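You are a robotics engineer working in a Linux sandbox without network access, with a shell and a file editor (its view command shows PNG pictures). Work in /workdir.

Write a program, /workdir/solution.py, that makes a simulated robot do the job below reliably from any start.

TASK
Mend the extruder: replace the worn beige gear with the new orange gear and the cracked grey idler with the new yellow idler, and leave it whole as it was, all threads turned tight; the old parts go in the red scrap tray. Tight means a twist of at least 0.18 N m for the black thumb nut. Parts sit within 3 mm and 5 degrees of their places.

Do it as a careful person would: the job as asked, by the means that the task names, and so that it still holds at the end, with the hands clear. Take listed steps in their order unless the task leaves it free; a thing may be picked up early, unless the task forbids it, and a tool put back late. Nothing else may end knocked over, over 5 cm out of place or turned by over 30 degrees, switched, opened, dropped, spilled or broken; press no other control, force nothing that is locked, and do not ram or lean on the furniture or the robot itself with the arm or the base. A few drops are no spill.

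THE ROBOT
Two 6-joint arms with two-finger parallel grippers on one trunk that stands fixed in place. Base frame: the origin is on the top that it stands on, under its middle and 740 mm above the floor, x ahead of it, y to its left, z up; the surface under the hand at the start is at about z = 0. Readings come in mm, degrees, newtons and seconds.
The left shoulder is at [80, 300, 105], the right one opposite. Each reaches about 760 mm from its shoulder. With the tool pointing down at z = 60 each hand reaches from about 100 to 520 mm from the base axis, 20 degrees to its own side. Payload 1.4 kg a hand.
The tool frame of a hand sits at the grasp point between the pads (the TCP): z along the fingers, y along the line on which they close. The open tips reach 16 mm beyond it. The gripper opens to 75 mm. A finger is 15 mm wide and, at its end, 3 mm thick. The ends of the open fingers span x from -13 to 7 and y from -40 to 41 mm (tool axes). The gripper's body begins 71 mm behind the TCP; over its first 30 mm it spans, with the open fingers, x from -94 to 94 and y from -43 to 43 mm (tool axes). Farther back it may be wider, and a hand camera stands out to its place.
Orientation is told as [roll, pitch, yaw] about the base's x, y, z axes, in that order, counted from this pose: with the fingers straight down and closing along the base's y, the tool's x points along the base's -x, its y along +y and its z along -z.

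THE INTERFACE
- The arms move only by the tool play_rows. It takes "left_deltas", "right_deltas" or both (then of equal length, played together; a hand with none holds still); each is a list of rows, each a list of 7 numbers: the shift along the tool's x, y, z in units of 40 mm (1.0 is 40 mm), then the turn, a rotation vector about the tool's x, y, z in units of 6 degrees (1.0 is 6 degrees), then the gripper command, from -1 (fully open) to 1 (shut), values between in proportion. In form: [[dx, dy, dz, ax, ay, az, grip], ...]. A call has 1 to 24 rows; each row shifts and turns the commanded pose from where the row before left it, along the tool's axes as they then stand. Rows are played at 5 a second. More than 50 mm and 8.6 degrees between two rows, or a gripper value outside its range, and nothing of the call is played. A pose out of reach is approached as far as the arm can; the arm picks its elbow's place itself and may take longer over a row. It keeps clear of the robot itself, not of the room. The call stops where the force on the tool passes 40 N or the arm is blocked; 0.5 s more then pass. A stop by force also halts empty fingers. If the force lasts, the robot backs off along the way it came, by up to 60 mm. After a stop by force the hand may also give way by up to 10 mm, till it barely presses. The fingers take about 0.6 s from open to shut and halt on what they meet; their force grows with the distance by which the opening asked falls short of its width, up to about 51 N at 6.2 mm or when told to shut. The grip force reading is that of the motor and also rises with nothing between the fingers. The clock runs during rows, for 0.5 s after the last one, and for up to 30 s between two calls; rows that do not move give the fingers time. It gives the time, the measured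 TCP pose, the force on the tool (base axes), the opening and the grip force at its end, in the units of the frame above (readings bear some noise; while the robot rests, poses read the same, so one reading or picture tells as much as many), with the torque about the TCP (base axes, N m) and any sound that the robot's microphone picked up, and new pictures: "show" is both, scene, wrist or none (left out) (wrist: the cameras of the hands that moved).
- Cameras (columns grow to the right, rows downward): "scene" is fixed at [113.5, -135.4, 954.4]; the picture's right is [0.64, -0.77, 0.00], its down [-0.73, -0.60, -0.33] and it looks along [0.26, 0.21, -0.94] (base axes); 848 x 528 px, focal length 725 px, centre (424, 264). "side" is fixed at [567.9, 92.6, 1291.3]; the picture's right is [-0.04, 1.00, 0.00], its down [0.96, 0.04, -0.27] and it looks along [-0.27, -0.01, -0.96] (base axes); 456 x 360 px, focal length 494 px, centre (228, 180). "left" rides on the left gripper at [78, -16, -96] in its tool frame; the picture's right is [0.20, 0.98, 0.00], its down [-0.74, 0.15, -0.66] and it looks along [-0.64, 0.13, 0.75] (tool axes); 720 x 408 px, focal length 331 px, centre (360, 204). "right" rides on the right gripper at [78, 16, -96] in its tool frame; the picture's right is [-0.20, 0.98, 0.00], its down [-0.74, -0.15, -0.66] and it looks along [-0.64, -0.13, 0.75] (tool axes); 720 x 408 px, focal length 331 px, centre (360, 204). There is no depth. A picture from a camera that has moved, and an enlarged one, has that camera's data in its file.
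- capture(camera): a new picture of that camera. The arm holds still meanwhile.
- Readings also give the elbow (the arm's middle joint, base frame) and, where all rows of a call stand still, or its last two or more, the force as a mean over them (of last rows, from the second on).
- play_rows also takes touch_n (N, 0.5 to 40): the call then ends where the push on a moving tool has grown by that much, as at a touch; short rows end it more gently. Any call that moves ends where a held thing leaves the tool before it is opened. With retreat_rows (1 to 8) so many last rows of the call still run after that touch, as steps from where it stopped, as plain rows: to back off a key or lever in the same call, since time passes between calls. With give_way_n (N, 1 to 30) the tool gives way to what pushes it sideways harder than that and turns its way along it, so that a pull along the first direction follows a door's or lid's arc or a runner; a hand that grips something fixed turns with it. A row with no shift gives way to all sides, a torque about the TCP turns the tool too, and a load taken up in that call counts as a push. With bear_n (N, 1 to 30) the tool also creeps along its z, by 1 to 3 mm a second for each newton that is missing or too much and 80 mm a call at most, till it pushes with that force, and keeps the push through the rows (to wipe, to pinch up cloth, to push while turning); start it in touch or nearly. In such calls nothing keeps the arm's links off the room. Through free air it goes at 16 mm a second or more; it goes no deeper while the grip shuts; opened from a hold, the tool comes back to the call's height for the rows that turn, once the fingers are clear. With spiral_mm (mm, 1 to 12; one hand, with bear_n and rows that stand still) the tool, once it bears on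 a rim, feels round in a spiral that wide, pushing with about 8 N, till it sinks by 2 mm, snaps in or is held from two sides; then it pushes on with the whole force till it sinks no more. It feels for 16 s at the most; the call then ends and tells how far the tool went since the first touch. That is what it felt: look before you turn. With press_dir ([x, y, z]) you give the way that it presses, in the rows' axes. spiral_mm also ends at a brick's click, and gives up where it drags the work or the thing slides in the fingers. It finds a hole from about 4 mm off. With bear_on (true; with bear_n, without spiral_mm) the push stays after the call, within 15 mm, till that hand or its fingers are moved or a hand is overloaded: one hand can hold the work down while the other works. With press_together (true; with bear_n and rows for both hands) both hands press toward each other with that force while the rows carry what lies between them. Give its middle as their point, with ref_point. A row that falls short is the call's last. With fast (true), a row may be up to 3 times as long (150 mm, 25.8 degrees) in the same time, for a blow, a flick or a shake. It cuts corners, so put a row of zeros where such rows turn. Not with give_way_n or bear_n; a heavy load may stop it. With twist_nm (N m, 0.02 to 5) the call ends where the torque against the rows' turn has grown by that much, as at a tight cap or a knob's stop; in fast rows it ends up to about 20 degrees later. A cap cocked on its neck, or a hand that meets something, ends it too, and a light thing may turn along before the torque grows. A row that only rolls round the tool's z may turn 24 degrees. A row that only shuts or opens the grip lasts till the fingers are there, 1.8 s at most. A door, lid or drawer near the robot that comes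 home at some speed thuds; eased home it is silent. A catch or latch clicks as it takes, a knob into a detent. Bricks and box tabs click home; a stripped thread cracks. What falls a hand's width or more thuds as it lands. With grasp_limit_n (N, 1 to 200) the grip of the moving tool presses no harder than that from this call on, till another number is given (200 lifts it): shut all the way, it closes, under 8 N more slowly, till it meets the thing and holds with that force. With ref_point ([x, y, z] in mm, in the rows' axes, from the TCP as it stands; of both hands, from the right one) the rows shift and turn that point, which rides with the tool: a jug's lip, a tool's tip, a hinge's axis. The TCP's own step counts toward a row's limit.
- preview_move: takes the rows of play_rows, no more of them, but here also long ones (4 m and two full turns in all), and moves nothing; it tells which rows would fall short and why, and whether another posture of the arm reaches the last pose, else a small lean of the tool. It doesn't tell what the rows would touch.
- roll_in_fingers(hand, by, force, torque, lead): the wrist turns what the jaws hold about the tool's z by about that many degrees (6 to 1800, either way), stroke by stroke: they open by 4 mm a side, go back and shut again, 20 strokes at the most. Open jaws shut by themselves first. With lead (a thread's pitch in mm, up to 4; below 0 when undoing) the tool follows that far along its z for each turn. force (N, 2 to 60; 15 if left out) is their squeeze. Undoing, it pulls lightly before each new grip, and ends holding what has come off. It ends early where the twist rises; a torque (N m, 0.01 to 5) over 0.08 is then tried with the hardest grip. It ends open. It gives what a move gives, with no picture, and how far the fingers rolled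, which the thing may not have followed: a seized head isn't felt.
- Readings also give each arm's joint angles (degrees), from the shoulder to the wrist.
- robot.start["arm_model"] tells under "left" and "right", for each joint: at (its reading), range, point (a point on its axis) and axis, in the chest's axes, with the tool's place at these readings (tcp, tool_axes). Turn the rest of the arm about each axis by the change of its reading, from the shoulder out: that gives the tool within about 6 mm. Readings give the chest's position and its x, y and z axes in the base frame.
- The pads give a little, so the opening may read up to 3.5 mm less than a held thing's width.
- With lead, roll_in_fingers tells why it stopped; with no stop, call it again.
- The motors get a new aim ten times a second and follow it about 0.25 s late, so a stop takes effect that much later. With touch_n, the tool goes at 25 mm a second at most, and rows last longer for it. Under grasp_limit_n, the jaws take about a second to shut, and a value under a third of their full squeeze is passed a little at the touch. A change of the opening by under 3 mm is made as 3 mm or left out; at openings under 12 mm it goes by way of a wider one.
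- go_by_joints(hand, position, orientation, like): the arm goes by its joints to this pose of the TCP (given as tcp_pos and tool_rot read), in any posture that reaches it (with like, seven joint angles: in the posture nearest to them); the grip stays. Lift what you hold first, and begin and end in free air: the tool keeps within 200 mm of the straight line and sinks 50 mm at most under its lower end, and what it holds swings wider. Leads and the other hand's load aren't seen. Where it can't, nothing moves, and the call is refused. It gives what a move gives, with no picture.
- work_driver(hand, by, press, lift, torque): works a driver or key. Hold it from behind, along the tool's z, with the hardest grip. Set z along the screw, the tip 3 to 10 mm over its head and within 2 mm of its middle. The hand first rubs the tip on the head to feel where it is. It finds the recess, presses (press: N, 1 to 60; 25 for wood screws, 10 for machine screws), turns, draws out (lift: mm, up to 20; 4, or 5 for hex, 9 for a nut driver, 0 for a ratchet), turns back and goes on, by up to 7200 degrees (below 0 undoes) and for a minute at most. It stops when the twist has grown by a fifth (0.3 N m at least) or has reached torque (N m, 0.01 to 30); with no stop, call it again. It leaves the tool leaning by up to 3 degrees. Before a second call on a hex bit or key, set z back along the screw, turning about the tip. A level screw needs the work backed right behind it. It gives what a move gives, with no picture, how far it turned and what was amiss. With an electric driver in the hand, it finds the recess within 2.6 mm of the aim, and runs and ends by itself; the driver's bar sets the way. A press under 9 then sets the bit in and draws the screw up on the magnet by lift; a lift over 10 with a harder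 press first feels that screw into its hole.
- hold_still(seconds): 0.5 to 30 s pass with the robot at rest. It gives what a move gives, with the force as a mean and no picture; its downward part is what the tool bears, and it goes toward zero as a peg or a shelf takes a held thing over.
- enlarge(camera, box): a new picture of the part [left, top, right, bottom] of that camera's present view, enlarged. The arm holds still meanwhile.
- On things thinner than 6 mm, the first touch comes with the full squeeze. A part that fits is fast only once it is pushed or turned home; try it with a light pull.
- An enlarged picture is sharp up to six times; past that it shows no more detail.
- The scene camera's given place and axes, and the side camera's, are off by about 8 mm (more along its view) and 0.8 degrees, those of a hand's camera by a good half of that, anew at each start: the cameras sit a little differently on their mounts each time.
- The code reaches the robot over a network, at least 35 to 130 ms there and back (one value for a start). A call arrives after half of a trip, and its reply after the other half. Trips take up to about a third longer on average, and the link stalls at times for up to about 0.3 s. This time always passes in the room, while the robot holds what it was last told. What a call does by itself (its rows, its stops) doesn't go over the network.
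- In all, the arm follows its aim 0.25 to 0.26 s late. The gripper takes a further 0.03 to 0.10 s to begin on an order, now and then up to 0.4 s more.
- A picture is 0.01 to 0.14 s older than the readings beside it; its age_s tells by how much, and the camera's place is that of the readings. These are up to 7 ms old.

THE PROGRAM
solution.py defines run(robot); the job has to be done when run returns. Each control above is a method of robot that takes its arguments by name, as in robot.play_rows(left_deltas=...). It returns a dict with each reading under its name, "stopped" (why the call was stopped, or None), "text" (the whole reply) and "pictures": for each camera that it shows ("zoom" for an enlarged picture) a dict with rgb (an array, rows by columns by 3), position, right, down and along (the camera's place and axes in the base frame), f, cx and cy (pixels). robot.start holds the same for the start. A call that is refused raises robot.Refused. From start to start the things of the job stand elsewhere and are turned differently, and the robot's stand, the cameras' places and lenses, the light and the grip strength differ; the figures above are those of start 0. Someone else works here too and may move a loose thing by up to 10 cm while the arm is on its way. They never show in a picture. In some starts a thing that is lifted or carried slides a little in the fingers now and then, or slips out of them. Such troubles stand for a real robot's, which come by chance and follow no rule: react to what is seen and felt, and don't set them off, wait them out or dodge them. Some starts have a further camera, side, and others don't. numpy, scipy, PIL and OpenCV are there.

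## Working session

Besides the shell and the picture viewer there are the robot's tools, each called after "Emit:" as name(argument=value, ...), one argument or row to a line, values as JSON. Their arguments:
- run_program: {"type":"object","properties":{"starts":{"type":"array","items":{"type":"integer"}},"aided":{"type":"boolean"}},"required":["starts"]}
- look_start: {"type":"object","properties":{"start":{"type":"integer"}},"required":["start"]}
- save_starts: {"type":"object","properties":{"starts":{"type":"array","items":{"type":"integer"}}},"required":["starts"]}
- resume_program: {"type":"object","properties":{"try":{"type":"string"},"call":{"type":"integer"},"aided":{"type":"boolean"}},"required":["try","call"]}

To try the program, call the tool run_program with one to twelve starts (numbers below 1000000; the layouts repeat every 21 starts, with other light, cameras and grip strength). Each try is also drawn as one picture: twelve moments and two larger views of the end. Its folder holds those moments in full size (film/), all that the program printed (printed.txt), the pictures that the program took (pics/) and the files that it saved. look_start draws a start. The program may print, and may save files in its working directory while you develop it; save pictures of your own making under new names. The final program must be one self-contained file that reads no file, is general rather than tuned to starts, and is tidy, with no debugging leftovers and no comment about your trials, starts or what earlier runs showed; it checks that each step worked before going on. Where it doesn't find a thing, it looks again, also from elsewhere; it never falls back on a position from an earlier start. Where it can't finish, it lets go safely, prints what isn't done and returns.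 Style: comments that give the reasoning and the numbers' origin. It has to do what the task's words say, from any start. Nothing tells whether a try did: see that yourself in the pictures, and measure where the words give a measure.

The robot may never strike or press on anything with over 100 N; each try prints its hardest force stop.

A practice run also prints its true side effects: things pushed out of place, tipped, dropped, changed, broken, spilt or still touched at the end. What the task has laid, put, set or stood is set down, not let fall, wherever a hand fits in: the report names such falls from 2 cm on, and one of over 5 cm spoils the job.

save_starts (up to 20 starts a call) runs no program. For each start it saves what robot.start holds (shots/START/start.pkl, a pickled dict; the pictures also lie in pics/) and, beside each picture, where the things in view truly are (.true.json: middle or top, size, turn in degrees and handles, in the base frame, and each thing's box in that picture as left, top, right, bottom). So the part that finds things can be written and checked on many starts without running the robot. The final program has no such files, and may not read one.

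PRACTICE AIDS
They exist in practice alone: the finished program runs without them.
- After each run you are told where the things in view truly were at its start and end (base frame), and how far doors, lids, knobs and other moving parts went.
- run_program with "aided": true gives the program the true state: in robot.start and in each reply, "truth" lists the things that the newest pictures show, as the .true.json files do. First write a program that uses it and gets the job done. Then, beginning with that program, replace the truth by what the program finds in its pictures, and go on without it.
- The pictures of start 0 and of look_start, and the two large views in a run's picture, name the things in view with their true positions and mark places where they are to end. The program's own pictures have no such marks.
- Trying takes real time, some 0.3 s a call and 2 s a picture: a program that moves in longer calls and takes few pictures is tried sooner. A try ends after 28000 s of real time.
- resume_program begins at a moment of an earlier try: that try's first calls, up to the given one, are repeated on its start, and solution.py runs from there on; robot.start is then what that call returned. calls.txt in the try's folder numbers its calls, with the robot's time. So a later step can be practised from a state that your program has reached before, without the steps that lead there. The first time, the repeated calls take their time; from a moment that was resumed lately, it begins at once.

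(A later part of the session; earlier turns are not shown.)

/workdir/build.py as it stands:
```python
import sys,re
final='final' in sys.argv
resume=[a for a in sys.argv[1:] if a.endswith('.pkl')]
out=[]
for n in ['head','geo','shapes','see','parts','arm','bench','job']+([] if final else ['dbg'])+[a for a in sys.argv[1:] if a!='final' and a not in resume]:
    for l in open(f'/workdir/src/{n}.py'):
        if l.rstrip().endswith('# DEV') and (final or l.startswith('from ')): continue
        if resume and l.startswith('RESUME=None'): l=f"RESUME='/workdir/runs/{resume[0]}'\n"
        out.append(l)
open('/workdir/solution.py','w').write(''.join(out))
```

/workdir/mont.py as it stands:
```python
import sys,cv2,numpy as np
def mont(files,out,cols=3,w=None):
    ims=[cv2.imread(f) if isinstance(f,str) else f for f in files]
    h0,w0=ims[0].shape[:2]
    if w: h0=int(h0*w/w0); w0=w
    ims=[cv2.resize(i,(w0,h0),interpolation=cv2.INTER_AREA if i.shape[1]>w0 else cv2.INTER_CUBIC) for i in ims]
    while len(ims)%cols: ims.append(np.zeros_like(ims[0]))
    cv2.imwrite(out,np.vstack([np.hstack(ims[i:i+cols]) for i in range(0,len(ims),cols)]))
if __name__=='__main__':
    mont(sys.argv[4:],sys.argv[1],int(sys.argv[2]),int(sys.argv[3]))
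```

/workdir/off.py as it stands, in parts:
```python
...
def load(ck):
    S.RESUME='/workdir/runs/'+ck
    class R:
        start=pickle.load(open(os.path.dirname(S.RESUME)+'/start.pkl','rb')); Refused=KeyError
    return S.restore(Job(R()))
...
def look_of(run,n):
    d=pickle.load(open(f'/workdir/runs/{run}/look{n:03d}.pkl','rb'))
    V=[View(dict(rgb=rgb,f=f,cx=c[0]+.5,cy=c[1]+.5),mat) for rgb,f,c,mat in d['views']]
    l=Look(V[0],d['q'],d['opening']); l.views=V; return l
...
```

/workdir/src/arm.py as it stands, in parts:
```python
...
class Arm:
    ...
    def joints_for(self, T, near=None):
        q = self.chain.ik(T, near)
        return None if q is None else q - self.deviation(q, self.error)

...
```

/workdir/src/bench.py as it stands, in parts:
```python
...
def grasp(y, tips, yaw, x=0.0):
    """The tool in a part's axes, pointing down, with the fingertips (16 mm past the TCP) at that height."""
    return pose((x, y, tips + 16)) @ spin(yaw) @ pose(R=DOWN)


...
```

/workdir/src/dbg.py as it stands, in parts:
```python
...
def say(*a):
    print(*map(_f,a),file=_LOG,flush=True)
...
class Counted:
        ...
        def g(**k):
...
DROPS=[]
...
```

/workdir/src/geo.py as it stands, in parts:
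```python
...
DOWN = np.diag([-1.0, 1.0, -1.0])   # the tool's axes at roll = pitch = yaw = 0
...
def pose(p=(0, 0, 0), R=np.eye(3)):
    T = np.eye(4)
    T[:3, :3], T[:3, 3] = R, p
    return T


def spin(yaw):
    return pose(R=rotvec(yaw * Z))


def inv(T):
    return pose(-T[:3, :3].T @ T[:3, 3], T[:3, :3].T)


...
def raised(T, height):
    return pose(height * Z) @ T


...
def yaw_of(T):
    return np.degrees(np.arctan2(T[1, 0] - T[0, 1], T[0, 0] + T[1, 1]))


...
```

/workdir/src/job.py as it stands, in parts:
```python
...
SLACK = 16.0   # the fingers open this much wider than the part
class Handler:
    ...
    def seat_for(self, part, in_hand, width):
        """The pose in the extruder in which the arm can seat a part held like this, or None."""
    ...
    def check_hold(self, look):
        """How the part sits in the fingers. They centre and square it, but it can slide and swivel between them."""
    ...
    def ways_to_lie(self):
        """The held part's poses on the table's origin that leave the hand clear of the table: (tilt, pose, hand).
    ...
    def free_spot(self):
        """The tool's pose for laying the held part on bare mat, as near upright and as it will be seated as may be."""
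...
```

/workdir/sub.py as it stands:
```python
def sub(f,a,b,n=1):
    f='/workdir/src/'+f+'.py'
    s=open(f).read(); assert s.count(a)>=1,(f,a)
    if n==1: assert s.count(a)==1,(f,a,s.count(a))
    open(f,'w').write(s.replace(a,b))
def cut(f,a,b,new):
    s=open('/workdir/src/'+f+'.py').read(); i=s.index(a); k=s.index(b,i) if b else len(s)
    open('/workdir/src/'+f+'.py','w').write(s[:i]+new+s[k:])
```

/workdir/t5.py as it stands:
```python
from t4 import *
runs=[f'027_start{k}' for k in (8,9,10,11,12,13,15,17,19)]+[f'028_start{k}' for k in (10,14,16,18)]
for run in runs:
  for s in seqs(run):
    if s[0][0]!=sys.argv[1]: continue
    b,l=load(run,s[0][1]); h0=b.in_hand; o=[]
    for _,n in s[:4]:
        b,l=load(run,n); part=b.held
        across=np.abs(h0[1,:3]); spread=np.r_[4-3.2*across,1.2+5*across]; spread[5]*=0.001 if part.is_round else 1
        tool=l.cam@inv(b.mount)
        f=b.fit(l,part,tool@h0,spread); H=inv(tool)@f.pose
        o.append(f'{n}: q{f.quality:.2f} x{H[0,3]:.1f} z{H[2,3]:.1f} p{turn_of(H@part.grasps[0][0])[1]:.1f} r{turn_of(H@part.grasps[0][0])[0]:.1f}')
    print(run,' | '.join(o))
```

```bash
cd /workdir && awk '/CHECKPOINT call 2[0-9][0-9] /{c++} c>=2' runs/028_start14/log.txt | grep -v "play\|learn\|resync" | sed -n 1,42p | cut -c1-170; python3 ov.py 028_start14 27 28 29 31 -z
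```

```text
CHECKPOINT call 226 t 371.10 stack [] held None real 341.33
LOOK 25 t 382.70 tcp [152.02 225.03 135.46]
  fit 25 new gear q 0.86 n 177 match 0.96 area 3809 [-0.82  0.02 13.77 -2.51 -3.44 -1.43]
  fit 25 new gear q 0.85 n 177 match 0.96 area 3806 [-1.49 -0.97 -0.72  0.19 -0.18 -1.71]
down on new gear 0.77 [151.43 225.2    2.87] [-7.64  0.36]
  miss [-0.37  0.04 -0.85 -0.07  0.02  0.13]
LOOK 26 t 391.80 tcp [151.79 225.28  57.22]
  fit 26 new gear q 0.74 n 521 match 0.97 area 5908 [ 0.65 -1.59 -1.89  0.56  0.36  2.6 ]
  miss [-0.26 -0.87 -0.33 -0.04 -0.02  0.22]
LOOK 27 t 394.80 tcp [153.22 225.31  54.82]
  fit 27 new gear q 0.75 n 521 match 0.96 area 6144 [-0.02 -0.27  0.23  0.48  0.21  0.06]
  grasp miss -0.51 [ 0.99  1.    0.51 -0.14  0.17 -0.23]
  width 18.50
LOOK 28 t 406.30 tcp [150.16 227.57 156.19]
  fit 28 new gear q 0.44 n 445 match 0.99 area 5820 [-0.53 -1.   -5.98  6.62 -0.88 -0.99]
  fit 28 new gear q 0.44 n 452 match 0.99 area 5688 [-0.74 -1.83 -7.16  6.27 -1.54 -0.24]
  in hand new gear 0.44 [ 0.38 -0.33 34.4 ] [-0.88  6.62  0.99]
CHECKPOINT call 254 t 406.30 stack [] held new gear real 365.77
  miss [-0.54 -0.61 -0.78 -0.09 -0.    0.03]
LOOK 29 t 414.40 tcp [272.69 132.31 141.96]
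  fit 29 new gear q 0.40 n 444 match 0.92 area 5806 [ 0.11 -0.36 -0.61 -1.9  -1.46 -0.23]
  fit 29 new gear q 0.42 n 441 match 0.92 area 5624 [ 0.32 -2.04 -1.99 -4.34 -3.21  1.52]
  in hand new gear 0.42 [-2.37  0.52 36.65] [-3.88  2.19  2.32]
  fit 29 extruder q 0.81 n 384 match 0.91 area 14725 [-0.46 -0.94  0.7   0.07 -0.05 -0.23]
  miss [ 0.48 -1.05  2.21 -2.93 -4.52  1.34]
  miss [-0.69 -1.44 -0.24 -0.13 -0.39 -0.12]
  miss [ 1.3   0.76  0.69 -0.03 -0.2  -0.32]
  miss [-0.71 -0.09  0.33 -0.13 -0.18 -0.03]
  miss [1.01 0.01 1.64 0.36 0.35 0.06]
  miss [-0.13  0.3  -0.69  0.08  0.14  0.16]
LOOK 30 t 427.90 tcp [274.2  131.67 144.7 ]
  fit 30 new gear q 0.71 n 435 match 0.91 area 5823 [-0.06  0.82 -2.08 -2.29  4.84 -1.18]
  in hand new gear 0.71 [-1.95 -0.42 38.73] [ 0.92 -0.16  0.84]
  fit 30 extruder q 0.83 n 430 match 0.92 area 12752 [-0.93 -0.1  -0.1  -0.27  0.12 -0.03]
  miss [ 0.99  2.98  0.88  4.75 -1.83 -1.15]
  miss [ 0.37 -0.58  3.04  0.54  0.62 -0.22]
  miss [ 1.18  0.63 -1.79 -0.12 -0.02 -0.15]
  miss [-0.38 -0.51  0.9  -0.12 -0.02  0.15]
  miss [-0.05 -0.15 -1.12 -0.41 -0.34  0.03]
LOOK 31 t 438.60 tcp [271.02 130.93 146.64]
  fit 31 new gear q 0.71 n 436 match 0.91 area 5796 [ 0.01  0.01  0.01 -0.13  0.23 -2.73]
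  in hand new gear 0.71 [-1.97 -0.46 38.72] [ 1.15 -0.3   0.92]
```

View /workdir/v/m1.png

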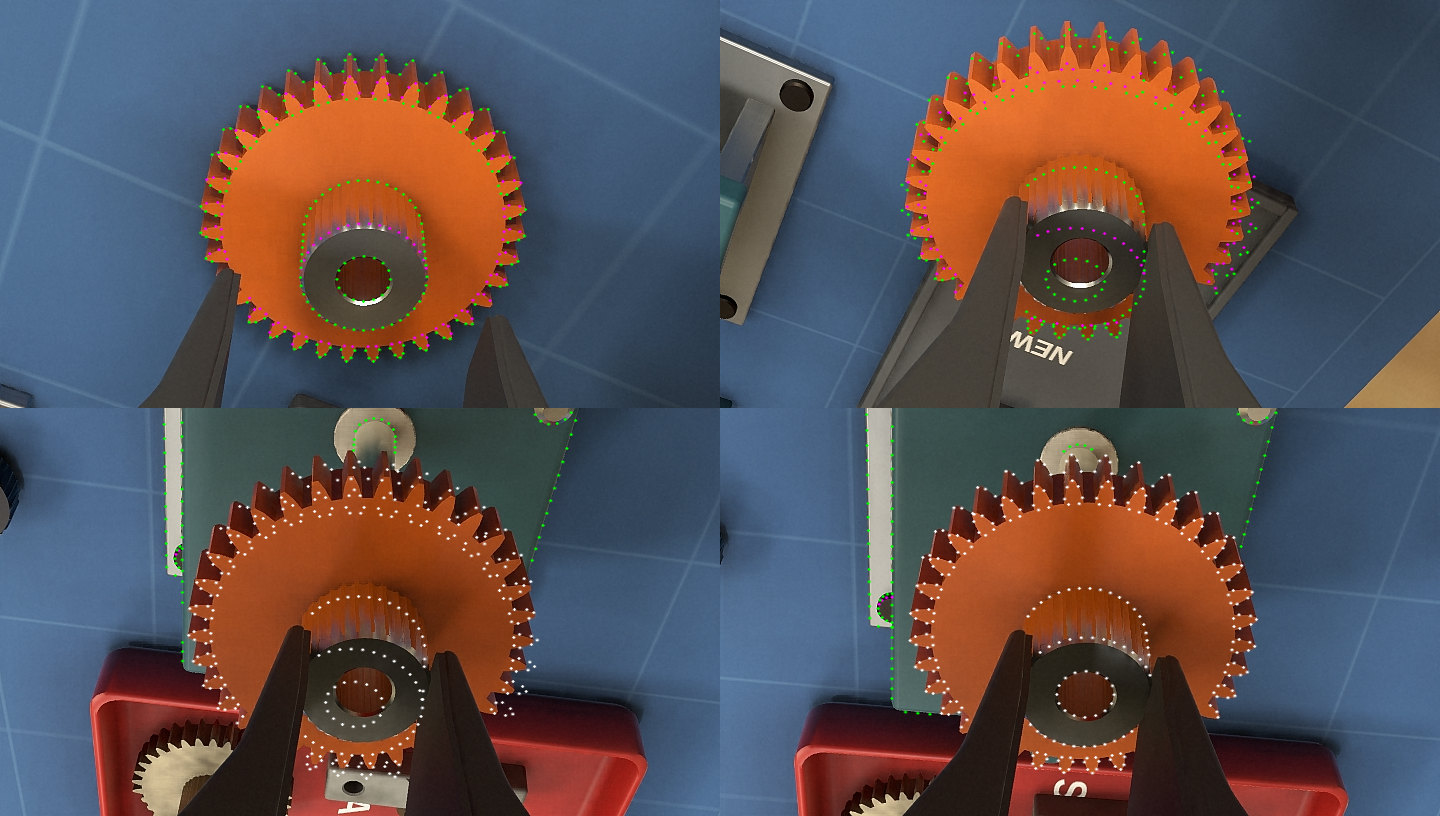

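```bash
cd /workdir && python3 - <<'EOF'
from sub import sub
sub('job',"""        for widen in (1, 2.5):
            spread = np.r_[widen * (4 - 3.2 * across), widen * (1.2 + 5 * across)]
            spread[5] *= 0.001 if part.is_round else 1
            fit = bench.fit(look, part, tool @ bench.in_hand, spread)
""","""        for slide, widen in ((0, 1), (6, 1), (12, 1), (0, 2.5), (8, 2.5)):
            spread = np.r_[widen * (4 - 3.2 * across), widen * (1.2 + 5 * across)]
            spread[5] *= 0.001 if part.is_round else 1
            fit = bench.fit(look, part, raised(tool @ bench.in_hand, -slide), spread)
""")
sub('job',"if best.quality > 0.55:","if best.quality > 0.58:")
sub('arm',"""    def ik(self, T, q=None):
        if q is None:   # begin with the elbow up and the arm pointing at the place
            bearing = np.degrees(np.arctan2(*(T[:3, 3] - self.base)[1::-1]))
            q = [-bearing, 15, 80, 75, 90, (yaw_of(T @ pose(R=DOWN)) - bearing + 180) % 360 - 180]
""","""    def bearing(self, points):
        return np.degrees(np.arctan2(*(points - self.base).T[1::-1]))

    def wrist(self, T, points):
        \"\"\"About the last joint's angle, for a tool that is turned like T and stands at these points.\"\"\"
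        return wrapped(yaw_of(T @ pose(R=DOWN)) - self.bearing(points))

    def ik(self, T, q=None):
        if q is None:   # begin with the elbow up and the arm pointing at the place
            q = [-self.bearing(T[:3, 3]), 15, 80, 75, 90, self.wrist(T, T[:3, 3])]
""")
sub('arm',"q[5] = (q[5] + 180) % 360 - 180","q[5] = wrapped(q[5])")
sub('geo',"""def tilt_of(T):""","""def wrapped(angle):
    return (angle + 180) % 360 - 180


def tilt_of(T):""")
sub('job',"""        bearing = np.degrees(np.arctan2(*(extruder[:3, 3] - self.arm.chain.base)[1::-1]))
        return extruder @ grasp(0, tips, bearing + wrist - yaw_of(extruder))""","""        return extruder @ grasp(0, tips, self.arm.chain.bearing(extruder[:3, 3]) + wrist - yaw_of(extruder))""")
sub('job',"away = abs((yaw_of(T @ inv(self.arm.tool)) + 180) % 360 - 180)","away = abs(yaw_of(T @ inv(self.arm.tool)))")
sub('job',"""        options = []
        for (tilt, lying, hand), yaw in product(self.ways_to_lie(), range(-180, 180, 30)):""","""        # The wrist must also reach the grasp that does for the seat, as that is how it will be taken up.
        later = min(part.grasps, key=lambda g: self.seat_for(part, inv(g[0]), g[1]) is None)[0]
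        options = []
        for (tilt, lying, hand), yaw in product(self.ways_to_lie(), range(-180, 180, 20)):""")
sub('job',"""            options += [(cost + tilt / 3 + abs(yaw) / 90 + max(30 - gap, 0) / 6, pose(spot) @ T, round(arm.opening + SLACK))
                        for spot, cost, gap in zip(spots, costs, spare) if gap > 6]""","""            wrist = 0 if part.is_round else np.abs(arm.chain.wrist(turn @ lying @ later, spots))
            totals = costs + tilt / 3 + abs(yaw) / 180 + np.maximum(30 - spare, 0) / 6 + np.clip(wrist - 95, 0, 40) / 3
            options += [(total, pose(spot) @ T, round(arm.opening + SLACK))
                        for spot, total in zip(spots[spare > 6], totals[spare > 6])]""")
EOF
cat off.py; cat t3.py | head -50; python3 t5.py "new gear" | tail -2
```

```text
import sys,pickle,os
sys.path.insert(0,'/workdir'); os.chdir('/tmp')
import solution as S, numpy as np
from solution import *
def load(ck):
    S.RESUME='/workdir/runs/'+ck
    class R:
        start=pickle.load(open(os.path.dirname(S.RESUME)+'/start.pkl','rb')); Refused=KeyError
    return S.restore(Job(R()))
def draw_map(b,name='/workdir/v/map.png'):
    im=np.zeros(b.CELLS+(3,),np.uint8); im[...,0]=np.clip(b.room*3,0,255); im[...,2]=(b.leaflets<0)*255; im[...,1]=(b.room>0)*60
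    im=cv2.resize(im[::-1,::-1],None,fx=4,fy=4,interpolation=cv2.INTER_NEAREST)
    px=lambda p:(int((b.CELLS[1]-1-(p[1]-b.CORNER[1])/b.CELL)*4),int((b.CELLS[0]-1-(p[0]-b.CORNER[0])/b.CELL)*4))
    for sh,T in [(p.shape,p.pose) for p in b.parts+[b.tray] if p.pose is not None]+[(b.assembly(),b.extruder)]:
        for p in apply(T,sh.points): cv2.circle(im,px(p),0,(255,255,255))
    for p in ((0,0),(60,300)): cv2.circle(im,px(p),5,(0,255,0))
    cv2.imwrite(name,im)
import glob
def cks(run): return sorted((f.split('runs/')[1] for f in glob.glob(f'/workdir/runs/{run}/ck*')),key=lambda s:int(s.split('ck')[-1][:-4]))
def look_of(run,n):
    d=pickle.load(open(f'/workdir/runs/{run}/look{n:03d}.pkl','rb'))
    V=[View(dict(rgb=rgb,f=f,cx=c[0]+.5,cy=c[1]+.5),mat) for rgb,f,c,mat in d['views']]
    l=Look(V[0],d['q'],d['opening']); l.views=V; return l
QUIET[0]=True
Arm.nearness_to_body=lambda s,T:0
from off import *
import time
from mont import mont
ims=[]
for run in sys.argv[1:]:
    j=load(cks(run)[0]); b=j.bench; a=j.arm; t0=time.time()
    looks=[look_of(run,n) for n in range(2,8)]
    b.votes*=0; b.paper[:]=False; b.draw_map(looks); o=[]
    for p in (b.tray,b.new_gear,b.new_idler):
        r=[b.detect(l,p) for l in looks]; s,f=max(r,key=lambda x:x[0]); p.pose=f and f.pose
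        o.append(f"{p.name[-4:]} {' '.join('%.2f'%x[0] if x[0] else '-' for x in r)} {f and f.pose[:3,3].round()}")
    t1=time.time()
    for p in (b.nut,b.cover):
        b.held,b.in_hand=p,inv(p.grasps[0][0]); a.opening=p.grasps[0][1]; b.stack.remove(p)
        try: p.pose=j.free_spot()@b.in_hand
        except Trouble: o.append('NO ROOM')
    print(run,*o,f'{t1-t0:.0f}s {time.time()-t1:.0f}s',sep=' | ')
    draw_map(b); ims.append(cv2.imread('/workdir/v/map.png')[200:,100:800])
mont(ims,'/workdir/v/m1.png',4,450)
028_start14 29: q0.40 x-0.3 z35.1 p4.7 r-2.3 | 30: q0.43 x0.5 z33.6 p8.9 r-1.8 | 31: q0.42 x0.8 z33.1 p8.7 r-2.3
028_start16 29: q0.61 x-1.0 z28.5 p0.4 r0.5 | 30: q0.61 x-1.1 z28.5 p0.3 r0.5
```

```bash
cd /workdir && python3 build.py && cat > t6.py <<'EOF'
from off import *
import time
j=load('028_start14/ck254.pkl'); b=j.bench
for n in (28,29):
    b.in_hand=inv(b.new_gear.grasps[0][0])@spin(0); b.in_hand=pickle.load(open('/workdir/runs/028_start14/look028.pkl','rb'))['in_hand']
    l=look_of('028_start14',n); print(j.check_hold(l),b.in_hand[:3,3])
j=load('028_start16/ck320.pkl'); b=j.bench
t=time.time(); T=j.free_spot(); at=T@b.in_hand; print(at[:3,3],yaw_of(at),j.arm.joints_for(T),j.arm.joints_for(at@b.held.grasps[0][0]),time.time()-t)
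for G,w,c in b.held.grasps: print(j.seat_for(b.held,inv(G),w) is None, j.arm.joints_for(b.extruder@b.held.seat@G))
EOF
python3 t6.py; grep "in hand" /tmp/log.txt
```

```text
True [-1.86 -0.51 38.58]
True [-1.95 -0.47 38.68]
[ 60.68 117.48   0.  ] 60.15426312864247 [ 103.96  -21.35  147.04   53.64   89.82 -108.96] [ 79.25  -8.62 137.86  51.61  89.16  46.37] 1.345444917678833
False [ 53.01   5.12 108.33  67.35  88.72 -39.87]
True [ 39.63  -8.7  121.88  67.89  88.78 126.74]
False [ 38.65   7.48 105.81  67.59  88.79  35.77]
True [  58.8   -10.21  123.01   68.15   88.71 -124.08]
  in hand new gear 0.73 [-1.86 -0.51 38.58] [ 1.15 -0.25  0.96]
  in hand new gear 0.67 [-1.95 -0.47 38.68] [ 1.14 -0.24  0.92]
```

```bash
cd /workdir && python3 - <<'EOF'
from sub import sub
sub('job',"""        costs = (np.linalg.norm(spots - bench.extruder[:3, 3], axis=1) / 100
                 + np.abs(np.linalg.norm(spots - arm.chain.base, axis=1) - 260) / 60)""","""        out = np.linalg.norm(spots - arm.chain.base, axis=1)
        costs = np.linalg.norm(spots - bench.extruder[:3, 3], axis=1) / 100 + np.interp(out, (150, 230, 280, 460), (6, 0.5, 0, 3))""")
sub('dbg',"""    job.robot=job.arm.robot""","""    if RANDOM:
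        rng=np.random.default_rng(int(abs(robot.start['left_tcp_pos'][0])*10+abs(robot.start['left_tcp_pos'][2])*1000)+RANDOM)
        order=['thumb nut','cover','old idler','old gear','new gear','new idler','cover','thumb nut']
        DROPS[:]=[(order[k],int(rng.integers(14,55))) for k in sorted(rng.choice(7,3,replace=False))]; say('PLAN',DROPS)
    job.robot=job.arm.robot""")
sub('dbg',"DROPS=[]\n","DROPS=[]\nRANDOM=1\n")
sub('dbg',"MAXT=4","MAXT=7")
sub('dbg',"""            if name=='play_rows' and DROPS and""","""            if not j.arm.holding: _CARRIED[0]=0
            if name=='play_rows' and DROPS and""")
EOF
python3 build.py; python3 -c "
import json,glob
d=json.load(open(sorted(glob.glob('shots/3/pics/*left.true.json'))[0])); print(json.dumps(d)[:900])"
```

```text
{"time_s": 0.0, "things": [{"name": "orange gear", "centre": [164.0, 465.0, 12.0], "size": [54.0, 54.0, 24.0], "yaw": 23.0, "tilt": 0, "foot_top_z": [0.0, 24.0]}, {"name": "yellow idler", "centre": [370.0, 591.0, 6.0], "size": [26.0, 66.0, 13.0], "yaw": 160.0, "tilt": 0, "foot_top_z": [0.0, 13.0]}, {"name": "extruder cover", "centre": [280.0, 320.0, 84.0], "size": [100.0, 64.0, 8.0], "yaw": -90.0, "tilt": 0, "foot_top_z": [80.0, 88.0]}, {"name": "black thumb nut", "centre": [280.0, 330.0, 94.0], "size": [26.0, 26.0, 13.0], "yaw": -90.0, "tilt": 0, "foot_top_z": [88.0, 101.0]}, {"name": "worn beige gear", "centre": [280.0, 330.0, 67.0], "size": [54.0, 54.0, 24.0], "yaw": -90.0, "tilt": 0, "foot_top_z": [55.0, 79.0]}, {"name": "cracked grey idler", "centre": [280.0, 355.0, 73.0], "size": [26.0, 66.0, 13.0], "yaw": -90.0, "tilt": 0, "foot_top_z": [67.0, 80.0]}, {"name": "red scrap tray", "t
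```

Emit:
run_program(
  starts=[2,3,4,5],
  aided=true,
)

```text
start 2: the program ran to its end; ended at 858 s after 531 calls; force stops 0; side effects: ext gear old was dropped, not set down; picture: runs/029_start2/film.png
truly, at the start (base frame, mm): orange gear middle [385.0, 367.0, 12.0], turned 142.0 degrees; yellow idler middle [167.0, 200.0, 6.0], turned 19.0 degrees; extruder cover middle [280.0, 120.0, 84.0], turned -90.0 degrees; black thumb nut middle [280.0, 130.0, 94.0], turned -90.0 degrees; worn beige gear middle [280.0, 130.0, 67.0], turned -90.0 degrees; cracked grey idler middle [280.0, 155.0, 73.0], turned -90.0 degrees; red scrap tray top [295.0, -28.0, 4.0], turned -90.0 degrees; fan bridge middle [425.0, -330.0, 23.0], turned -90.0 degrees; bridge rest middle [425.0, -330.0, 6.0], turned -90.0 degrees; spares board middle [295.0, 280.0, 11.0], turned -90.0 degrees; stepper driver middle [340.0, -178.0, 18.0], turned -90.0 degrees; controller leaflet middle [579.0, -330.0, 133.0], turned -90.0 degrees; stepper driver middle [290.0, -178.0, 18.0], turned -90.0 degrees; stepper driver middle [340.0, -126.0, 18.0], turned -90.0 degrees; driver holder middle [290.0, -152.0, 6.0], turned -90.0 degrees; stepper driver middle [290.0, -126.0, 18.0], turned -90.0 degrees
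truly, at the end (base frame, mm): orange gear middle [280.0, 130.0, 67.0], turned 122.0 degrees; yellow idler middle [280.0, 155.0, 73.0], turned -90.0 degrees; extruder cover middle [281.0, 120.0, 84.0], turned -89.0 degrees; black thumb nut middle [280.0, 130.0, 95.0], turned -93.0 degrees; worn beige gear middle [304.0, -49.0, 22.0], turned -95.0 degrees; cracked grey idler middle [319.0, -17.0, 10.0], turned -90.0 degrees; red scrap tray top [295.0, -28.0, 4.0], turned -90.0 degrees; fan bridge middle [425.0, -330.0, 23.0], turned -90.0 degrees; bridge rest middle [425.0, -330.0, 6.0], turned -90.0 degrees; stepper driver middle [340.0, -178.0, 18.0], turned -90.0 degrees; controller leaflet middle [579.0, -330.0, 133.0], turned -90.0 degrees; stepper driver middle [290.0, -178.0, 18.0], turned -90.0 degrees; stepper driver middle [340.0, -126.0, 18.0], turned -90.0 degrees; driver holder middle [290.0, -152.0, 6.0], turned -90.0 degrees; stepper driver middle [290.0, -126.0, 18.0], turned -90.0 degrees; motor pinion middle [280.0, 95.0, 60.0], turned to 0.0 degrees (shut 0.0, open 360.0)
truly, parts that move: motor pinion turns from 0 (shut) to 360 (open) degrees: 0 at the start, 0 to 0 on the way, 0 at the end
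Trouble: it slipped out of the fingers
Trouble: it slipped out of the fingers
Trouble: it slipped out of the fingers
Done.

start 3: the program ran to its end; ended at 934 s after 595 calls; force stops 0; side effects: none; picture: runs/029_start3/film.png
truly, at the start (base frame, mm): orange gear middle [164.0, 465.0, 12.0], turned 23.0 degrees; yellow idler middle [370.0, 591.0, 6.0], turned 160.0 degrees; extruder cover middle [280.0, 320.0, 84.0], turned -90.0 degrees; black thumb nut middle [280.0, 330.0, 94.0], turned -90.0 degrees; worn beige gear middle [280.0, 330.0, 67.0], turned -90.0 degrees; cracked grey idler middle [280.0, 355.0, 73.0], turned -90.0 degrees; red scrap tray top [295.0, 172.0, 4.0], turned -90.0 degrees; black terminal plug middle [354.0, -308.0, 18.0], turned -90.0 degrees; motor pinion middle [280.0, 295.0, 60.0], turned to 0.0 degrees (shut 0.0, open 360.0); green terminal plug middle [312.0, -282.0, 18.0], turned -90.0 degrees; orange terminal plug middle [312.0, -334.0, 18.0], turned -90.0 degrees; plug holder middle [290.0, -308.0, 8.0], turned -90.0 degrees; grey relay middle [268.0, -282.0, 23.0], turned -90.0 degrees; memory stick middle [268.0, -334.0, 28.0], turned -90.0 degrees; extruder leaflet middle [574.0, 381.0, 133.0], turned -76.0 degrees; red scrap tray middle [295.0, 172.0, 12.0], turned -90.0 degrees
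truly, at the end (base frame, mm): orange gear middle [280.0, 330.0, 67.0], turned -152.0 degrees; yellow idler middle [280.0, 355.0, 73.0], turned -90.0 degrees; extruder cover middle [280.0, 320.0, 84.0], turned -90.0 degrees; black thumb nut middle [280.0, 330.0, 94.0], turned -13.0 degrees; worn beige gear middle [244.0, 170.0, 16.0], turned -4.0 degrees; cracked grey idler middle [315.0, 171.0, 10.0], turned -89.0 degrees; red scrap tray top [294.0, 169.0, 4.0], turned -89.0 degrees; black terminal plug middle [354.0, -308.0, 18.0], turned -90.0 degrees; plug holder middle [290.0, -308.0, 8.0], turned -90.0 degrees; grey relay middle [268.0, -282.0, 23.0], turned -90.0 degrees; memory stick middle [268.0, -334.0, 28.0], turned -90.0 degrees; fan bridge middle [425.0, -130.0, 23.0], turned -90.0 degrees; red fuse middle [228.0, -282.0, 16.0], turned -90.0 degrees; blue fuse middle [228.0, -334.0, 16.0], turned -90.0 degrees; bridge rest middle [425.0, -130.0, 6.0], turned -90.0 degrees; motor pinion middle [280.0, 295.0, 60.0], turned to -1.5 degrees (shut 0.0, open 360.0)
truly, parts that move: motor pinion turns from 0 (shut) to 360 (open) degrees: 0 at the start, -1.5 to 0 on the way, -1.5 at the end
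Trouble: it slipped out of the fingers
Trouble: the fingers did not close on the thumb nut
Trouble: it slipped out of the fingers
Trouble: it slipped out of the fingers
Done.

start 4: the program ran to its end; ended at 961 s after 571 calls; force stops 0; side effects: ext gear old was dropped, not set down; picture: runs/029_start4/film.png
truly, at the start (base frame, mm): orange gear middle [363.0, 561.0, 16.0], turned 147.0 degrees; yellow idler middle [182.0, 473.0, 6.0], turned 32.0 degrees; extruder cover middle [280.0, 320.0, 84.0], turned -90.0 degrees; black thumb nut middle [280.0, 330.0, 94.0], turned -90.0 degrees; worn beige gear middle [280.0, 330.0, 67.0], turned -90.0 degrees; cracked grey idler middle [280.0, 355.0, 73.0], turned -90.0 degrees; red scrap tray top [295.0, 172.0, 4.0], turned -90.0 degrees; black terminal plug middle [354.0, -308.0, 18.0], turned -90.0 degrees; motor pinion middle [280.0, 295.0, 60.0], turned to 0.0 degrees (shut 0.0, open 360.0); green terminal plug middle [312.0, -282.0, 18.0], turned -90.0 degrees; orange terminal plug middle [312.0, -334.0, 18.0], turned -90.0 degrees; plug holder middle [290.0, -308.0, 8.0], turned -90.0 degrees; grey relay middle [268.0, -282.0, 23.0], turned -90.0 degrees; memory stick middle [268.0, -334.0, 28.0], turned -90.0 degrees; red scrap tray middle [295.0, 172.0, 12.0], turned -90.0 degrees; fan bridge middle [425.0, -130.0, 23.0], turned -90.0 degrees
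truly, at the end (base frame, mm): orange gear middle [280.0, 330.0, 67.0], turned 90.0 degrees; yellow idler middle [280.0, 355.0, 73.0], turned -90.0 degrees; extruder cover middle [281.0, 320.0, 84.0], turned -89.0 degrees; black thumb nut middle [280.0, 330.0, 95.0], turned -149.0 degrees; worn beige gear middle [288.0, 182.0, 29.0], turned -127.0 degrees; cracked grey idler middle [317.0, 180.0, 10.0], turned -90.0 degrees; red scrap tray top [295.0, 172.0, 4.0], turned -90.0 degrees; black terminal plug middle [354.0, -308.0, 18.0], turned -90.0 degrees; green terminal plug middle [312.0, -282.0, 18.0], turned -90.0 degrees; orange terminal plug middle [312.0, -334.0, 18.0], turned -90.0 degrees; plug holder middle [290.0, -308.0, 8.0], turned -90.0 degrees; grey relay middle [268.0, -282.0, 23.0], turned -90.0 degrees; memory stick middle [268.0, -334.0, 28.0], turned -90.0 degrees; fan bridge middle [425.0, -130.0, 23.0], turned -90.0 degrees; motor pinion middle [280.0, 295.0, 60.0], turned to 0.0 degrees (shut 0.0, open 360.0); bridge rest middle [425.0, -130.0, 6.0], turned -90.0 degrees
truly, parts that move: motor pinion turns from 0 (shut) to 360 (open) degrees: 0 at the start, 0 to 0 on the way, 0 at the end
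Trouble: it slipped out of the fingers
Trouble: it slipped out of the fingers
Trouble: it slipped out of the fingers
Done.

start 5: the program ran to its end; ended at 1204 s after 727 calls; force stops 0; side effects: ext gear old was dropped, not set down; picture: runs/029_start5/film.png
truly, at the start (base frame, mm): orange gear middle [237.0, 359.0, 21.0], turned 38.0 degrees; yellow idler middle [199.0, 130.0, 6.0], turned 175.0 degrees; extruder cover middle [280.0, 120.0, 84.0], turned -90.0 degrees; black thumb nut middle [280.0, 130.0, 94.0], turned -90.0 degrees; worn beige gear middle [280.0, 130.0, 67.0], turned -90.0 degrees; cracked grey idler middle [280.0, 155.0, 73.0], turned -90.0 degrees; red scrap tray top [295.0, -28.0, 4.0], turned -90.0 degrees; fan bridge middle [425.0, -330.0, 23.0], turned -90.0 degrees; bridge rest middle [425.0, -330.0, 6.0], turned -90.0 degrees; spares board middle [304.0, 317.0, 11.0], turned -102.0 degrees; stepper driver middle [340.0, -178.0, 18.0], turned -90.0 degrees; controller leaflet middle [579.0, -330.0, 133.0], turned -90.0 degrees; stepper driver middle [290.0, -178.0, 18.0], turned -90.0 degrees; stepper driver middle [340.0, -126.0, 18.0], turned -90.0 degrees; driver holder middle [290.0, -152.0, 6.0], turned -90.0 degrees; stepper driver middle [290.0, -126.0, 18.0], turned -90.0 degrees
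truly, at the end (base frame, mm): orange gear middle [280.0, 130.0, 67.0], turned -38.0 degrees; yellow idler middle [280.0, 155.0, 73.0], turned -90.0 degrees; extruder cover middle [281.0, 120.0, 84.0], turned -89.0 degrees; black thumb nut middle [59.0, 60.0, 12.0], turned 119.0 degrees; worn beige gear middle [296.0, -45.0, 16.0], turned -97.0 degrees; cracked grey idler middle [322.0, -16.0, 10.0], turned -90.0 degrees; red scrap tray top [295.0, -31.0, 4.0], turned -90.0 degrees; fan bridge middle [425.0, -330.0, 23.0], turned -90.0 degrees; bridge rest middle [425.0, -330.0, 6.0], turned -90.0 degrees; stepper driver middle [340.0, -178.0, 18.0], turned -90.0 degrees; controller leaflet middle [579.0, -330.0, 133.0], turned -90.0 degrees; stepper driver middle [290.0, -178.0, 18.0], turned -90.0 degrees; stepper driver middle [340.0, -126.0, 18.0], turned -90.0 degrees; driver holder middle [290.0, -152.0, 6.0], turned -90.0 degrees; stepper driver middle [290.0, -126.0, 18.0], turned -90.0 degrees; steel thumb nut middle [235.0, -178.0, 13.0], turned -90.0 degrees
truly, parts that move: motor pinion turns from 0 (shut) to 360 (open) degrees: 0 at the start, 0 to 0 on the way, 0 at the end
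Trouble: it slipped out of the fingers
Trouble: it slipped out of the fingers
Trouble: it slipped out of the fingers
Trouble: the thumb nut is not where it was
Trouble: the thumb nut is not where it was
Trouble: the thumb nut is not where it was
Trouble: the thumb nut was not found
Trouble: the thumb nut was not found
Not done: the thumb nut is not fitted; the thumb nut is not tight
```

```bash
cd /workdir; for k in 2 3 4; do echo == $k; grep -E "PLAN|DROPPED|TROUBLE|down on|aside|sight (old|new|cov|thu)" runs/029_start$k/log.txt | sed -n '1p;4,$p' | cut -c1-130; done; echo == 5;  awk '/DROPPED/{c++} c>=3' runs/029_start5/log.txt | grep -E "DROPPED|TROUBLE|down on|aside|sight|LOOK|CHECK" | cut -c1-130 | head -40
```

```text
== 2
PLAN [('cover', 18), ('old gear', 43), ('new gear', 14)]
aside thumb nut 1.27 [200.  70.   0.] 0.02 tilt 0.00 tool 2.05 23895
aside cover 2.23 [133.58  32.67   0.  ] 39.95 tilt 0.00 tool 0.49 11106
DROPPED ('cover', 18) tcp [204.29  76.78 151.75]
TROUBLE it slipped out of the fingers
down on cover 0.95 [199.14 109.59  10.09] [16.7  11.99]
down on scrap tray 0.87 [312.02 -30.52   4.96] [179.61   1.23]
DROPPED ('old gear', 43) tcp [320.69 -42.45 143.94]
TROUBLE it slipped out of the fingers
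down on old gear 0.77 [321.15 -48.14  11.76] [-3.08 17.57]
down on new gear 0.66 [407.27 364.52  -9.15] [2.04 4.09]
DROPPED ('new gear', 14) tcp [401.58 366.38 145.43]
TROUBLE it slipped out of the fingers
down on new gear 0.74 [401.47 368.54  -0.65] [0.45 1.61]
down on new gear 0.66 [401.66 370.24   1.67] [4.24 0.61]
down on new idler 0.82 [181.9  196.34  -0.81] [108.44   3.22]
down on cover 0.87 [199.46 110.53  11.9 ] [17.07 11.73]
down on thumb nut 0.91 [198.78  73.35   1.87] [-1.06  1.83]
== 3
PLAN [('thumb nut', 18), ('cover', 33), ('new gear', 16)]
aside thumb nut 2.84 [425. 295.   0.] -0.19 tilt 0.00 tool 1.36 32380
DROPPED ('thumb nut', 18) tcp [275.47 313.14 169.2 ]
TROUBLE it slipped out of the fingers
down on thumb nut 0.70 [285.66 319.73  89.73] [-29.87  37.83]
down on thumb nut 0.83 [285.47 319.99  90.16] [-30.74  39.5 ]
TROUBLE the fingers did not close on the thumb nut
aside cover 3.23 [155.04  65.     0.  ] -0.23 tilt 0.00 tool 0.54 17301
DROPPED ('cover', 33) tcp [151.07  80.36 153.06]
TROUBLE it slipped out of the fingers
down on cover 0.69 [149.67  69.11  -2.83] [2.   3.34]
down on scrap tray 0.80 [301.81 171.27   3.71] [-0.32  1.21]
down on scrap tray 0.70 [301.41 172.06   4.06] [-0.09  0.72]
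down on new gear 0.69 [171.52 466.41   2.6 ] [-0.72  1.11]
DROPPED ('new gear', 16) tcp [170.79 462.63 156.82]
TROUBLE it slipped out of the fingers
down on new gear 0.29 [168.94 403.26  14.07] [-56.63  24.44]
sight new gear 0.72 [160.45 406.28   3.79] [-51.24   1.27]
down on new gear 0.69 [163.57 404.5    3.14] [-32.69   0.79]
down on new gear 0.74 [163.78 404.55   2.95] [-35.82   0.93]
down on new idler 0.76 [382.61 588.2   -1.24] [-110.71    3.22]
down on cover 0.68 [149.06  69.38  -1.8 ] [1.92 3.11]
down on thumb nut 0.45 [288.2  315.96  87.64] [170.49  34.12]
== 4
PLAN [('cover', 29), ('old gear', 32), ('new gear', 22)]
aside thumb nut 2.64 [410. 280.   0.] 19.36 tilt 0.00 tool 1.09 31445
aside cover 3.26 [140.11  65.     0.  ] -0.65 tilt 0.00 tool 0.43 14739
DROPPED ('cover', 29) tcp [138.68  78.61 154.72]
TROUBLE it slipped out of the fingers
down on cover 0.00 [133.52  66.45   0.36] [1.2  7.36]
sight cover 0.91 [119.22 115.97  -5.72] [-36.23   6.15]
down on cover 0.87 [120.93 116.56   0.92] [-37.55   2.64]
down on scrap tray 0.86 [293.43 163.62   3.74] [178.94   1.85]
DROPPED ('old gear', 32) tcp [289.53 167.24 154.2 ]
TROUBLE it slipped out of the fingers
down on old gear 0.74 [285.57 170.57   5.43] [-17.56   2.66]
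down on new gear 0.79 [366.25 554.35   7.86] [ 2.14 11.23]
DROPPED ('new gear', 22) tcp [306.53 448.11 177.29]
TROUBLE it slipped out of the fingers
down on new gear 0.00 [308.22 451.86   5.18] [20.06 13.24]
sight new gear 0.93 [290.31 527.04  10.12] [-169.05   13.6 ]
down on new gear 0.79 [295.57 527.43  10.1 ] [-159.5    13.72]
down on new gear 0.80 [295.43 527.51  10.75] [-153.58   14.1 ]
down on new idler 0.76 [181.9  465.43  -4.31] [120.55   5.87]
down on cover 0.89 [121.09 116.62   0.96] [-37.44   2.17]
down on thumb nut 0.90 [409.18 279.84  -2.64] [-0.64  1.  ]
== 5
DROPPED ('cover', 39) tcp [287.98 137.34 123.47]
TROUBLE it slipped out of the fingers
CHECKPOINT call 335 t 536.40 stack ['new gear', 'new idler'] held cover real 503.38
LOOK 40 t 546.10 tcp [288.42 130.13 132.41]
CHECKPOINT call 344 t 546.10 stack ['new gear', 'new idler', 'cover'] held None real 510.03
LOOK 41 t 554.30 tcp [173.9  123.26 134.44]
down on thumb nut 0.89 [175.08 123.04  13.88] [108.55 178.34]
LOOK 42 t 570.70 tcp [147.84 130.62  35.94]
LOOK 43 t 573.60 tcp [151.34 127.07  38.68]
LOOK 44 t 585.40 tcp [166.14 128.63 157.28]
CHECKPOINT call 372 t 585.40 stack ['new gear', 'new idler', 'cover'] held thumb nut real 539.95
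aside thumb nut 48.86 [170.01  36.    18.06] 0.10 tilt 142.00 tool 7.54 10091
LOOK 45 t 593.40 tcp [167.78  44.8  154.26]
CHECKPOINT call 383 t 606.30 stack ['new gear', 'new idler', 'cover'] held None real 561.95
LOOK 46 t 616.10 tcp [164.67  41.92 134.87]
down on thumb nut 0.85 [166.57  51.76  14.95] [ -2.24 179.37]
LOOK 47 t 635.60 tcp [166.69  79.65  37.79]
LOOK 48 t 638.60 tcp [168.17  76.04  38.78]
LOOK 49 t 650.40 tcp [165.37  63.7  155.86]
CHECKPOINT call 412 t 650.40 stack ['new gear', 'new idler', 'cover'] held thumb nut real 595.63
aside thumb nut 48.86 [170.01  36.    18.06] -0.02 tilt 142.00 tool 6.73 9707
LOOK 50 t 657.30 tcp [170.06  44.55 154.57]
CHECKPOINT call 423 t 670.20 stack ['new gear', 'new idler', 'cover'] held None real 614.70
LOOK 51 t 679.50 tcp [169.88  40.87 135.69]
down on thumb nut 0.83 [169.41  49.45  14.35] [  1.77 177.16]
LOOK 52 t 694.50 tcp [142.62  65.22  36.3 ]
LOOK 53 t 697.60 tcp [145.82  60.92  39.52]
LOOK 54 t 709.50 tcp [162.44  56.59 156.28]
CHECKPOINT call 450 t 709.50 stack ['new gear', 'new idler', 'cover'] held thumb nut real 644.03
aside thumb nut 35.04 [70.64 58.23 12.7 ] 119.39 tilt 90.00 tool 44.24 10796
LOOK 55 t 716.40 tcp [ 77.56  60.83 154.94]
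CHECKPOINT call 462 t 729.50 stack ['new gear', 'new idler', 'cover'] held None real 664.24
down on thumb nut 0 None None
LOOK 56 t 741.40 tcp [208.78  75.07 248.53]
LOOK 57 t 744.00 tcp [300.95 174.51 249.6 ]
LOOK 58 t 746.50 tcp [331.09 312.38 252.42]
LOOK 59 t 749.10 tcp [286.14 448.88 253.51]
LOOK 60 t 751.60 tcp [180.3  539.04 254.17]
LOOK 61 t 754.20 tcp [ 41.22 565.69 252.45]
sight thumb nut 0.80 [67.25 59.44  4.03] [-46.16  29.54]
```

```bash
cd /workdir && grep -E "DROPPED|TROUBLE|down on thumb|LOOK|CHECK|width|truth black|grasp miss|seated" runs/029_start3/log.txt | uniq | awk '/DROPPED/{c++} c>=1' | cut -c1-130 | head -24; echo ...; grep -E "TROUBLE|down on thumb|LOOK|CHECK|width|in hand|grasp miss|seated|sight" runs/029_start3/log.txt | tail -28 | cut -c1-130
```

```text
DROPPED ('thumb nut', 18) tcp [275.47 313.14 169.2 ]
TROUBLE it slipped out of the fingers
CHECKPOINT call 120 t 224.80 stack ['old gear', 'old idler', 'cover'] held thumb nut real 227.70
LOOK 13 t 231.70 tcp [279.81 312.11 135.18]
down on thumb nut 0.70 [285.66 319.73  89.73] [-29.87  37.83]
LOOK 14 t 240.80 tcp [280.51 316.93 131.94]
down on thumb nut 0.83 [285.47 319.99  90.16] [-30.74  39.5 ]
LOOK 15 t 252.50 tcp [269.7  294.3  124.67]
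LOOK 16 t 255.40 tcp [274.38 297.23 125.44]
LOOK 17 t 258.30 tcp [277.23 301.05 125.76]
  grasp miss 3.69 [ 2.99 -0.85  2.98  0.23  0.07 -0.48]
  width 28.60
TROUBLE the fingers did not close on the thumb nut
CHECKPOINT call 153 t 265.20 stack ['old gear', 'old idler', 'cover'] held None real 262.36
LOOK 18 t 279.20 tcp [288.23 339.28 122.99]
  seated cover [-0.32  0.12  0.32  0.19  0.06 -0.51]
  grasp miss 0.17 [-0.34 -0.57 -0.17  0.17 -0.05  0.09]
  width 27.10
  truth black thumb nut [277.0, 313.0, 153.0] -33.00 1
LOOK 19 t 290.20 tcp [282.74 338.48 156.62]
CHECKPOINT call 170 t 290.20 stack ['old gear', 'old idler'] held cover real 285.16
  truth black thumb nut [277.0, 313.0, 153.0] -33.00 1
  truth black thumb nut [143.0, 54.0, 147.0] -33.00 1
DROPPED ('cover', 33) tcp [151.07  80.36 153.06]
...
  in hand cover 0.72 [-9.15  0.18 18.19] [ 0.27 -0.69 -1.51]
CHECKPOINT call 437 t 665.10 stack ['new gear', 'new idler'] held cover real 618.61
LOOK 56 t 672.70 tcp [288.21 338.84 124.85]
  in hand cover 0.62 [-9.13  0.15 18.01] [ 0.19 -0.88 -1.38]
LOOK 57 t 685.90 tcp [285.83 339.45 111.32]
  seated cover [ 0.07 -0.23  0.07 -0.08 -0.14 -0.05]
CHECKPOINT call 452 t 685.90 stack ['new gear', 'new idler', 'cover'] held None real 648.82
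LOOK 58 t 693.90 tcp [283.62 320.39 134.18]
down on thumb nut 0.45 [288.2  315.96  87.64] [170.49  34.12]
LOOK 59 t 703.60 tcp [289.64 300.14 128.49]
LOOK 60 t 706.50 tcp [288.15 305.17 132.7 ]
LOOK 61 t 709.60 tcp [289.19 309.35 132.93]
LOOK 62 t 713.00 tcp [286.47 319.19 130.71]
  grasp miss -0.86 [ 0.94 -0.3   0.86  0.25 -0.05 -0.07]
  width 27.10
LOOK 63 t 723.20 tcp [286.51 311.17 160.7 ]
  in hand thumb nut 0.93 [ 1.5  0.1 17.7] [ 0.18  7.04 -0.02]
CHECKPOINT call 487 t 723.20 stack ['new gear', 'new idler', 'cover'] held thumb nut real 679.86
LOOK 64 t 728.00 tcp [287.55 330.81 123.65]
  in hand thumb nut 0.90 [ 1.66  0.09 17.51] [ 0.07  7.   -0.02]
LOOK 65 t 739.40 tcp [285.35 332.52 123.14]
  seated thumb nut [-0.07 -0.48  5.72  0.71 -0.1  -0.  ]
CHECKPOINT call 501 t 739.40 stack ['new gear', 'new idler', 'cover', 'thumb nut'] held None real 695.97
LOOK 66 t 754.20 tcp [287.59 330.48 133.75]
  seated thumb nut [-0.67  0.07  4.85 -0.07 -0.15  0.  ]
LOOK 67 t 929.30 tcp [286.36 330.43 135.15]
  seated thumb nut [ 0.4  -0.26 -0.74 -0.45  0.5  -0.  ]
CHECKPOINT call 592 t 929.30 stack ['new gear', 'new idler', 'cover', 'thumb nut'] held None real 862.37
```

```bash
cd /workdir && awk '/LOOK 61 /{c=1} c' runs/029_start5/log.txt | grep -E "TROUBLE|down on|sight|LOOK|fit" | awk '/LOOK/{n=0} !/fit/ || n++<2' | cut -c1-150 | grep -v "2[45][0-9]\.[0-9 ]*\]" | head -24; python3 ov.py 029_start5 43 44 45 53 54 55 -z
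```

```text
sight thumb nut 0.80 [67.25 59.44  4.03] [-46.16  29.54]
down on thumb nut 0 None None
LOOK 62 t 768.20 tcp [ 22.6  476.92 220.91]
LOOK 63 t 770.80 tcp [115.98 473.51 221.09]
LOOK 64 t 773.40 tcp [197.31 419.12 219.88]
LOOK 65 t 775.90 tcp [236.89 333.27 219.45]
LOOK 66 t 778.40 tcp [229.8  238.7  217.54]
LOOK 67 t 781.00 tcp [177.   164.88 216.31]
sight thumb nut 0.81 [255.53  25.66  23.22] [174.6  142.02]
LOOK 68 t 800.00 tcp [257.47  27.4  135.07]
  fit 68 thumb nut q 0.53 n 131 match 0.45 area 734 [  6.65  -6.18  -8.42 -28.66   4.91  -1.02]
  fit 68 thumb nut q 0.54 n 114 match 0.32 area 816 [ -3.28   0.58   4.59 -17.82   1.95  -2.09]
down on thumb nut 0.56 [ 246.29 -114.88    6.38] [-4.82 47.34]
LOOK 69 t 819.00 tcp [ 241.71 -120.38   48.49]
  fit 69 thumb nut q 0.14 n 222 match 0.90 area 1537 [ 1.78 -0.43  4.84 -2.21  1.69 -0.01]
TROUBLE the thumb nut is not where it was
LOOK 70 t 832.70 tcp [ 242.98 -118.    128.72]
  fit 70 thumb nut q 0.42 n 107 match 0.08 area 1205 [ 1.69 -3.03  4.27 -5.49 12.19 -0.01]
  fit 70 thumb nut q 0.33 n 92 match 0.47 area 1980 [  3.73  -1.24  -1.22  -0.11 -10.57  -2.64]
down on thumb nut 0.33 [ 344.95 -163.77    7.03] [-8.48 55.02]
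LOOK 71 t 843.30 tcp [190.48 124.01 237.92]
LOOK 72 t 845.90 tcp [262.04 211.04 237.89]
LOOK 73 t 848.40 tcp [279.06 325.53 239.17]
LOOK 74 t 851.00 tcp [234.78 431.12 238.71]
```

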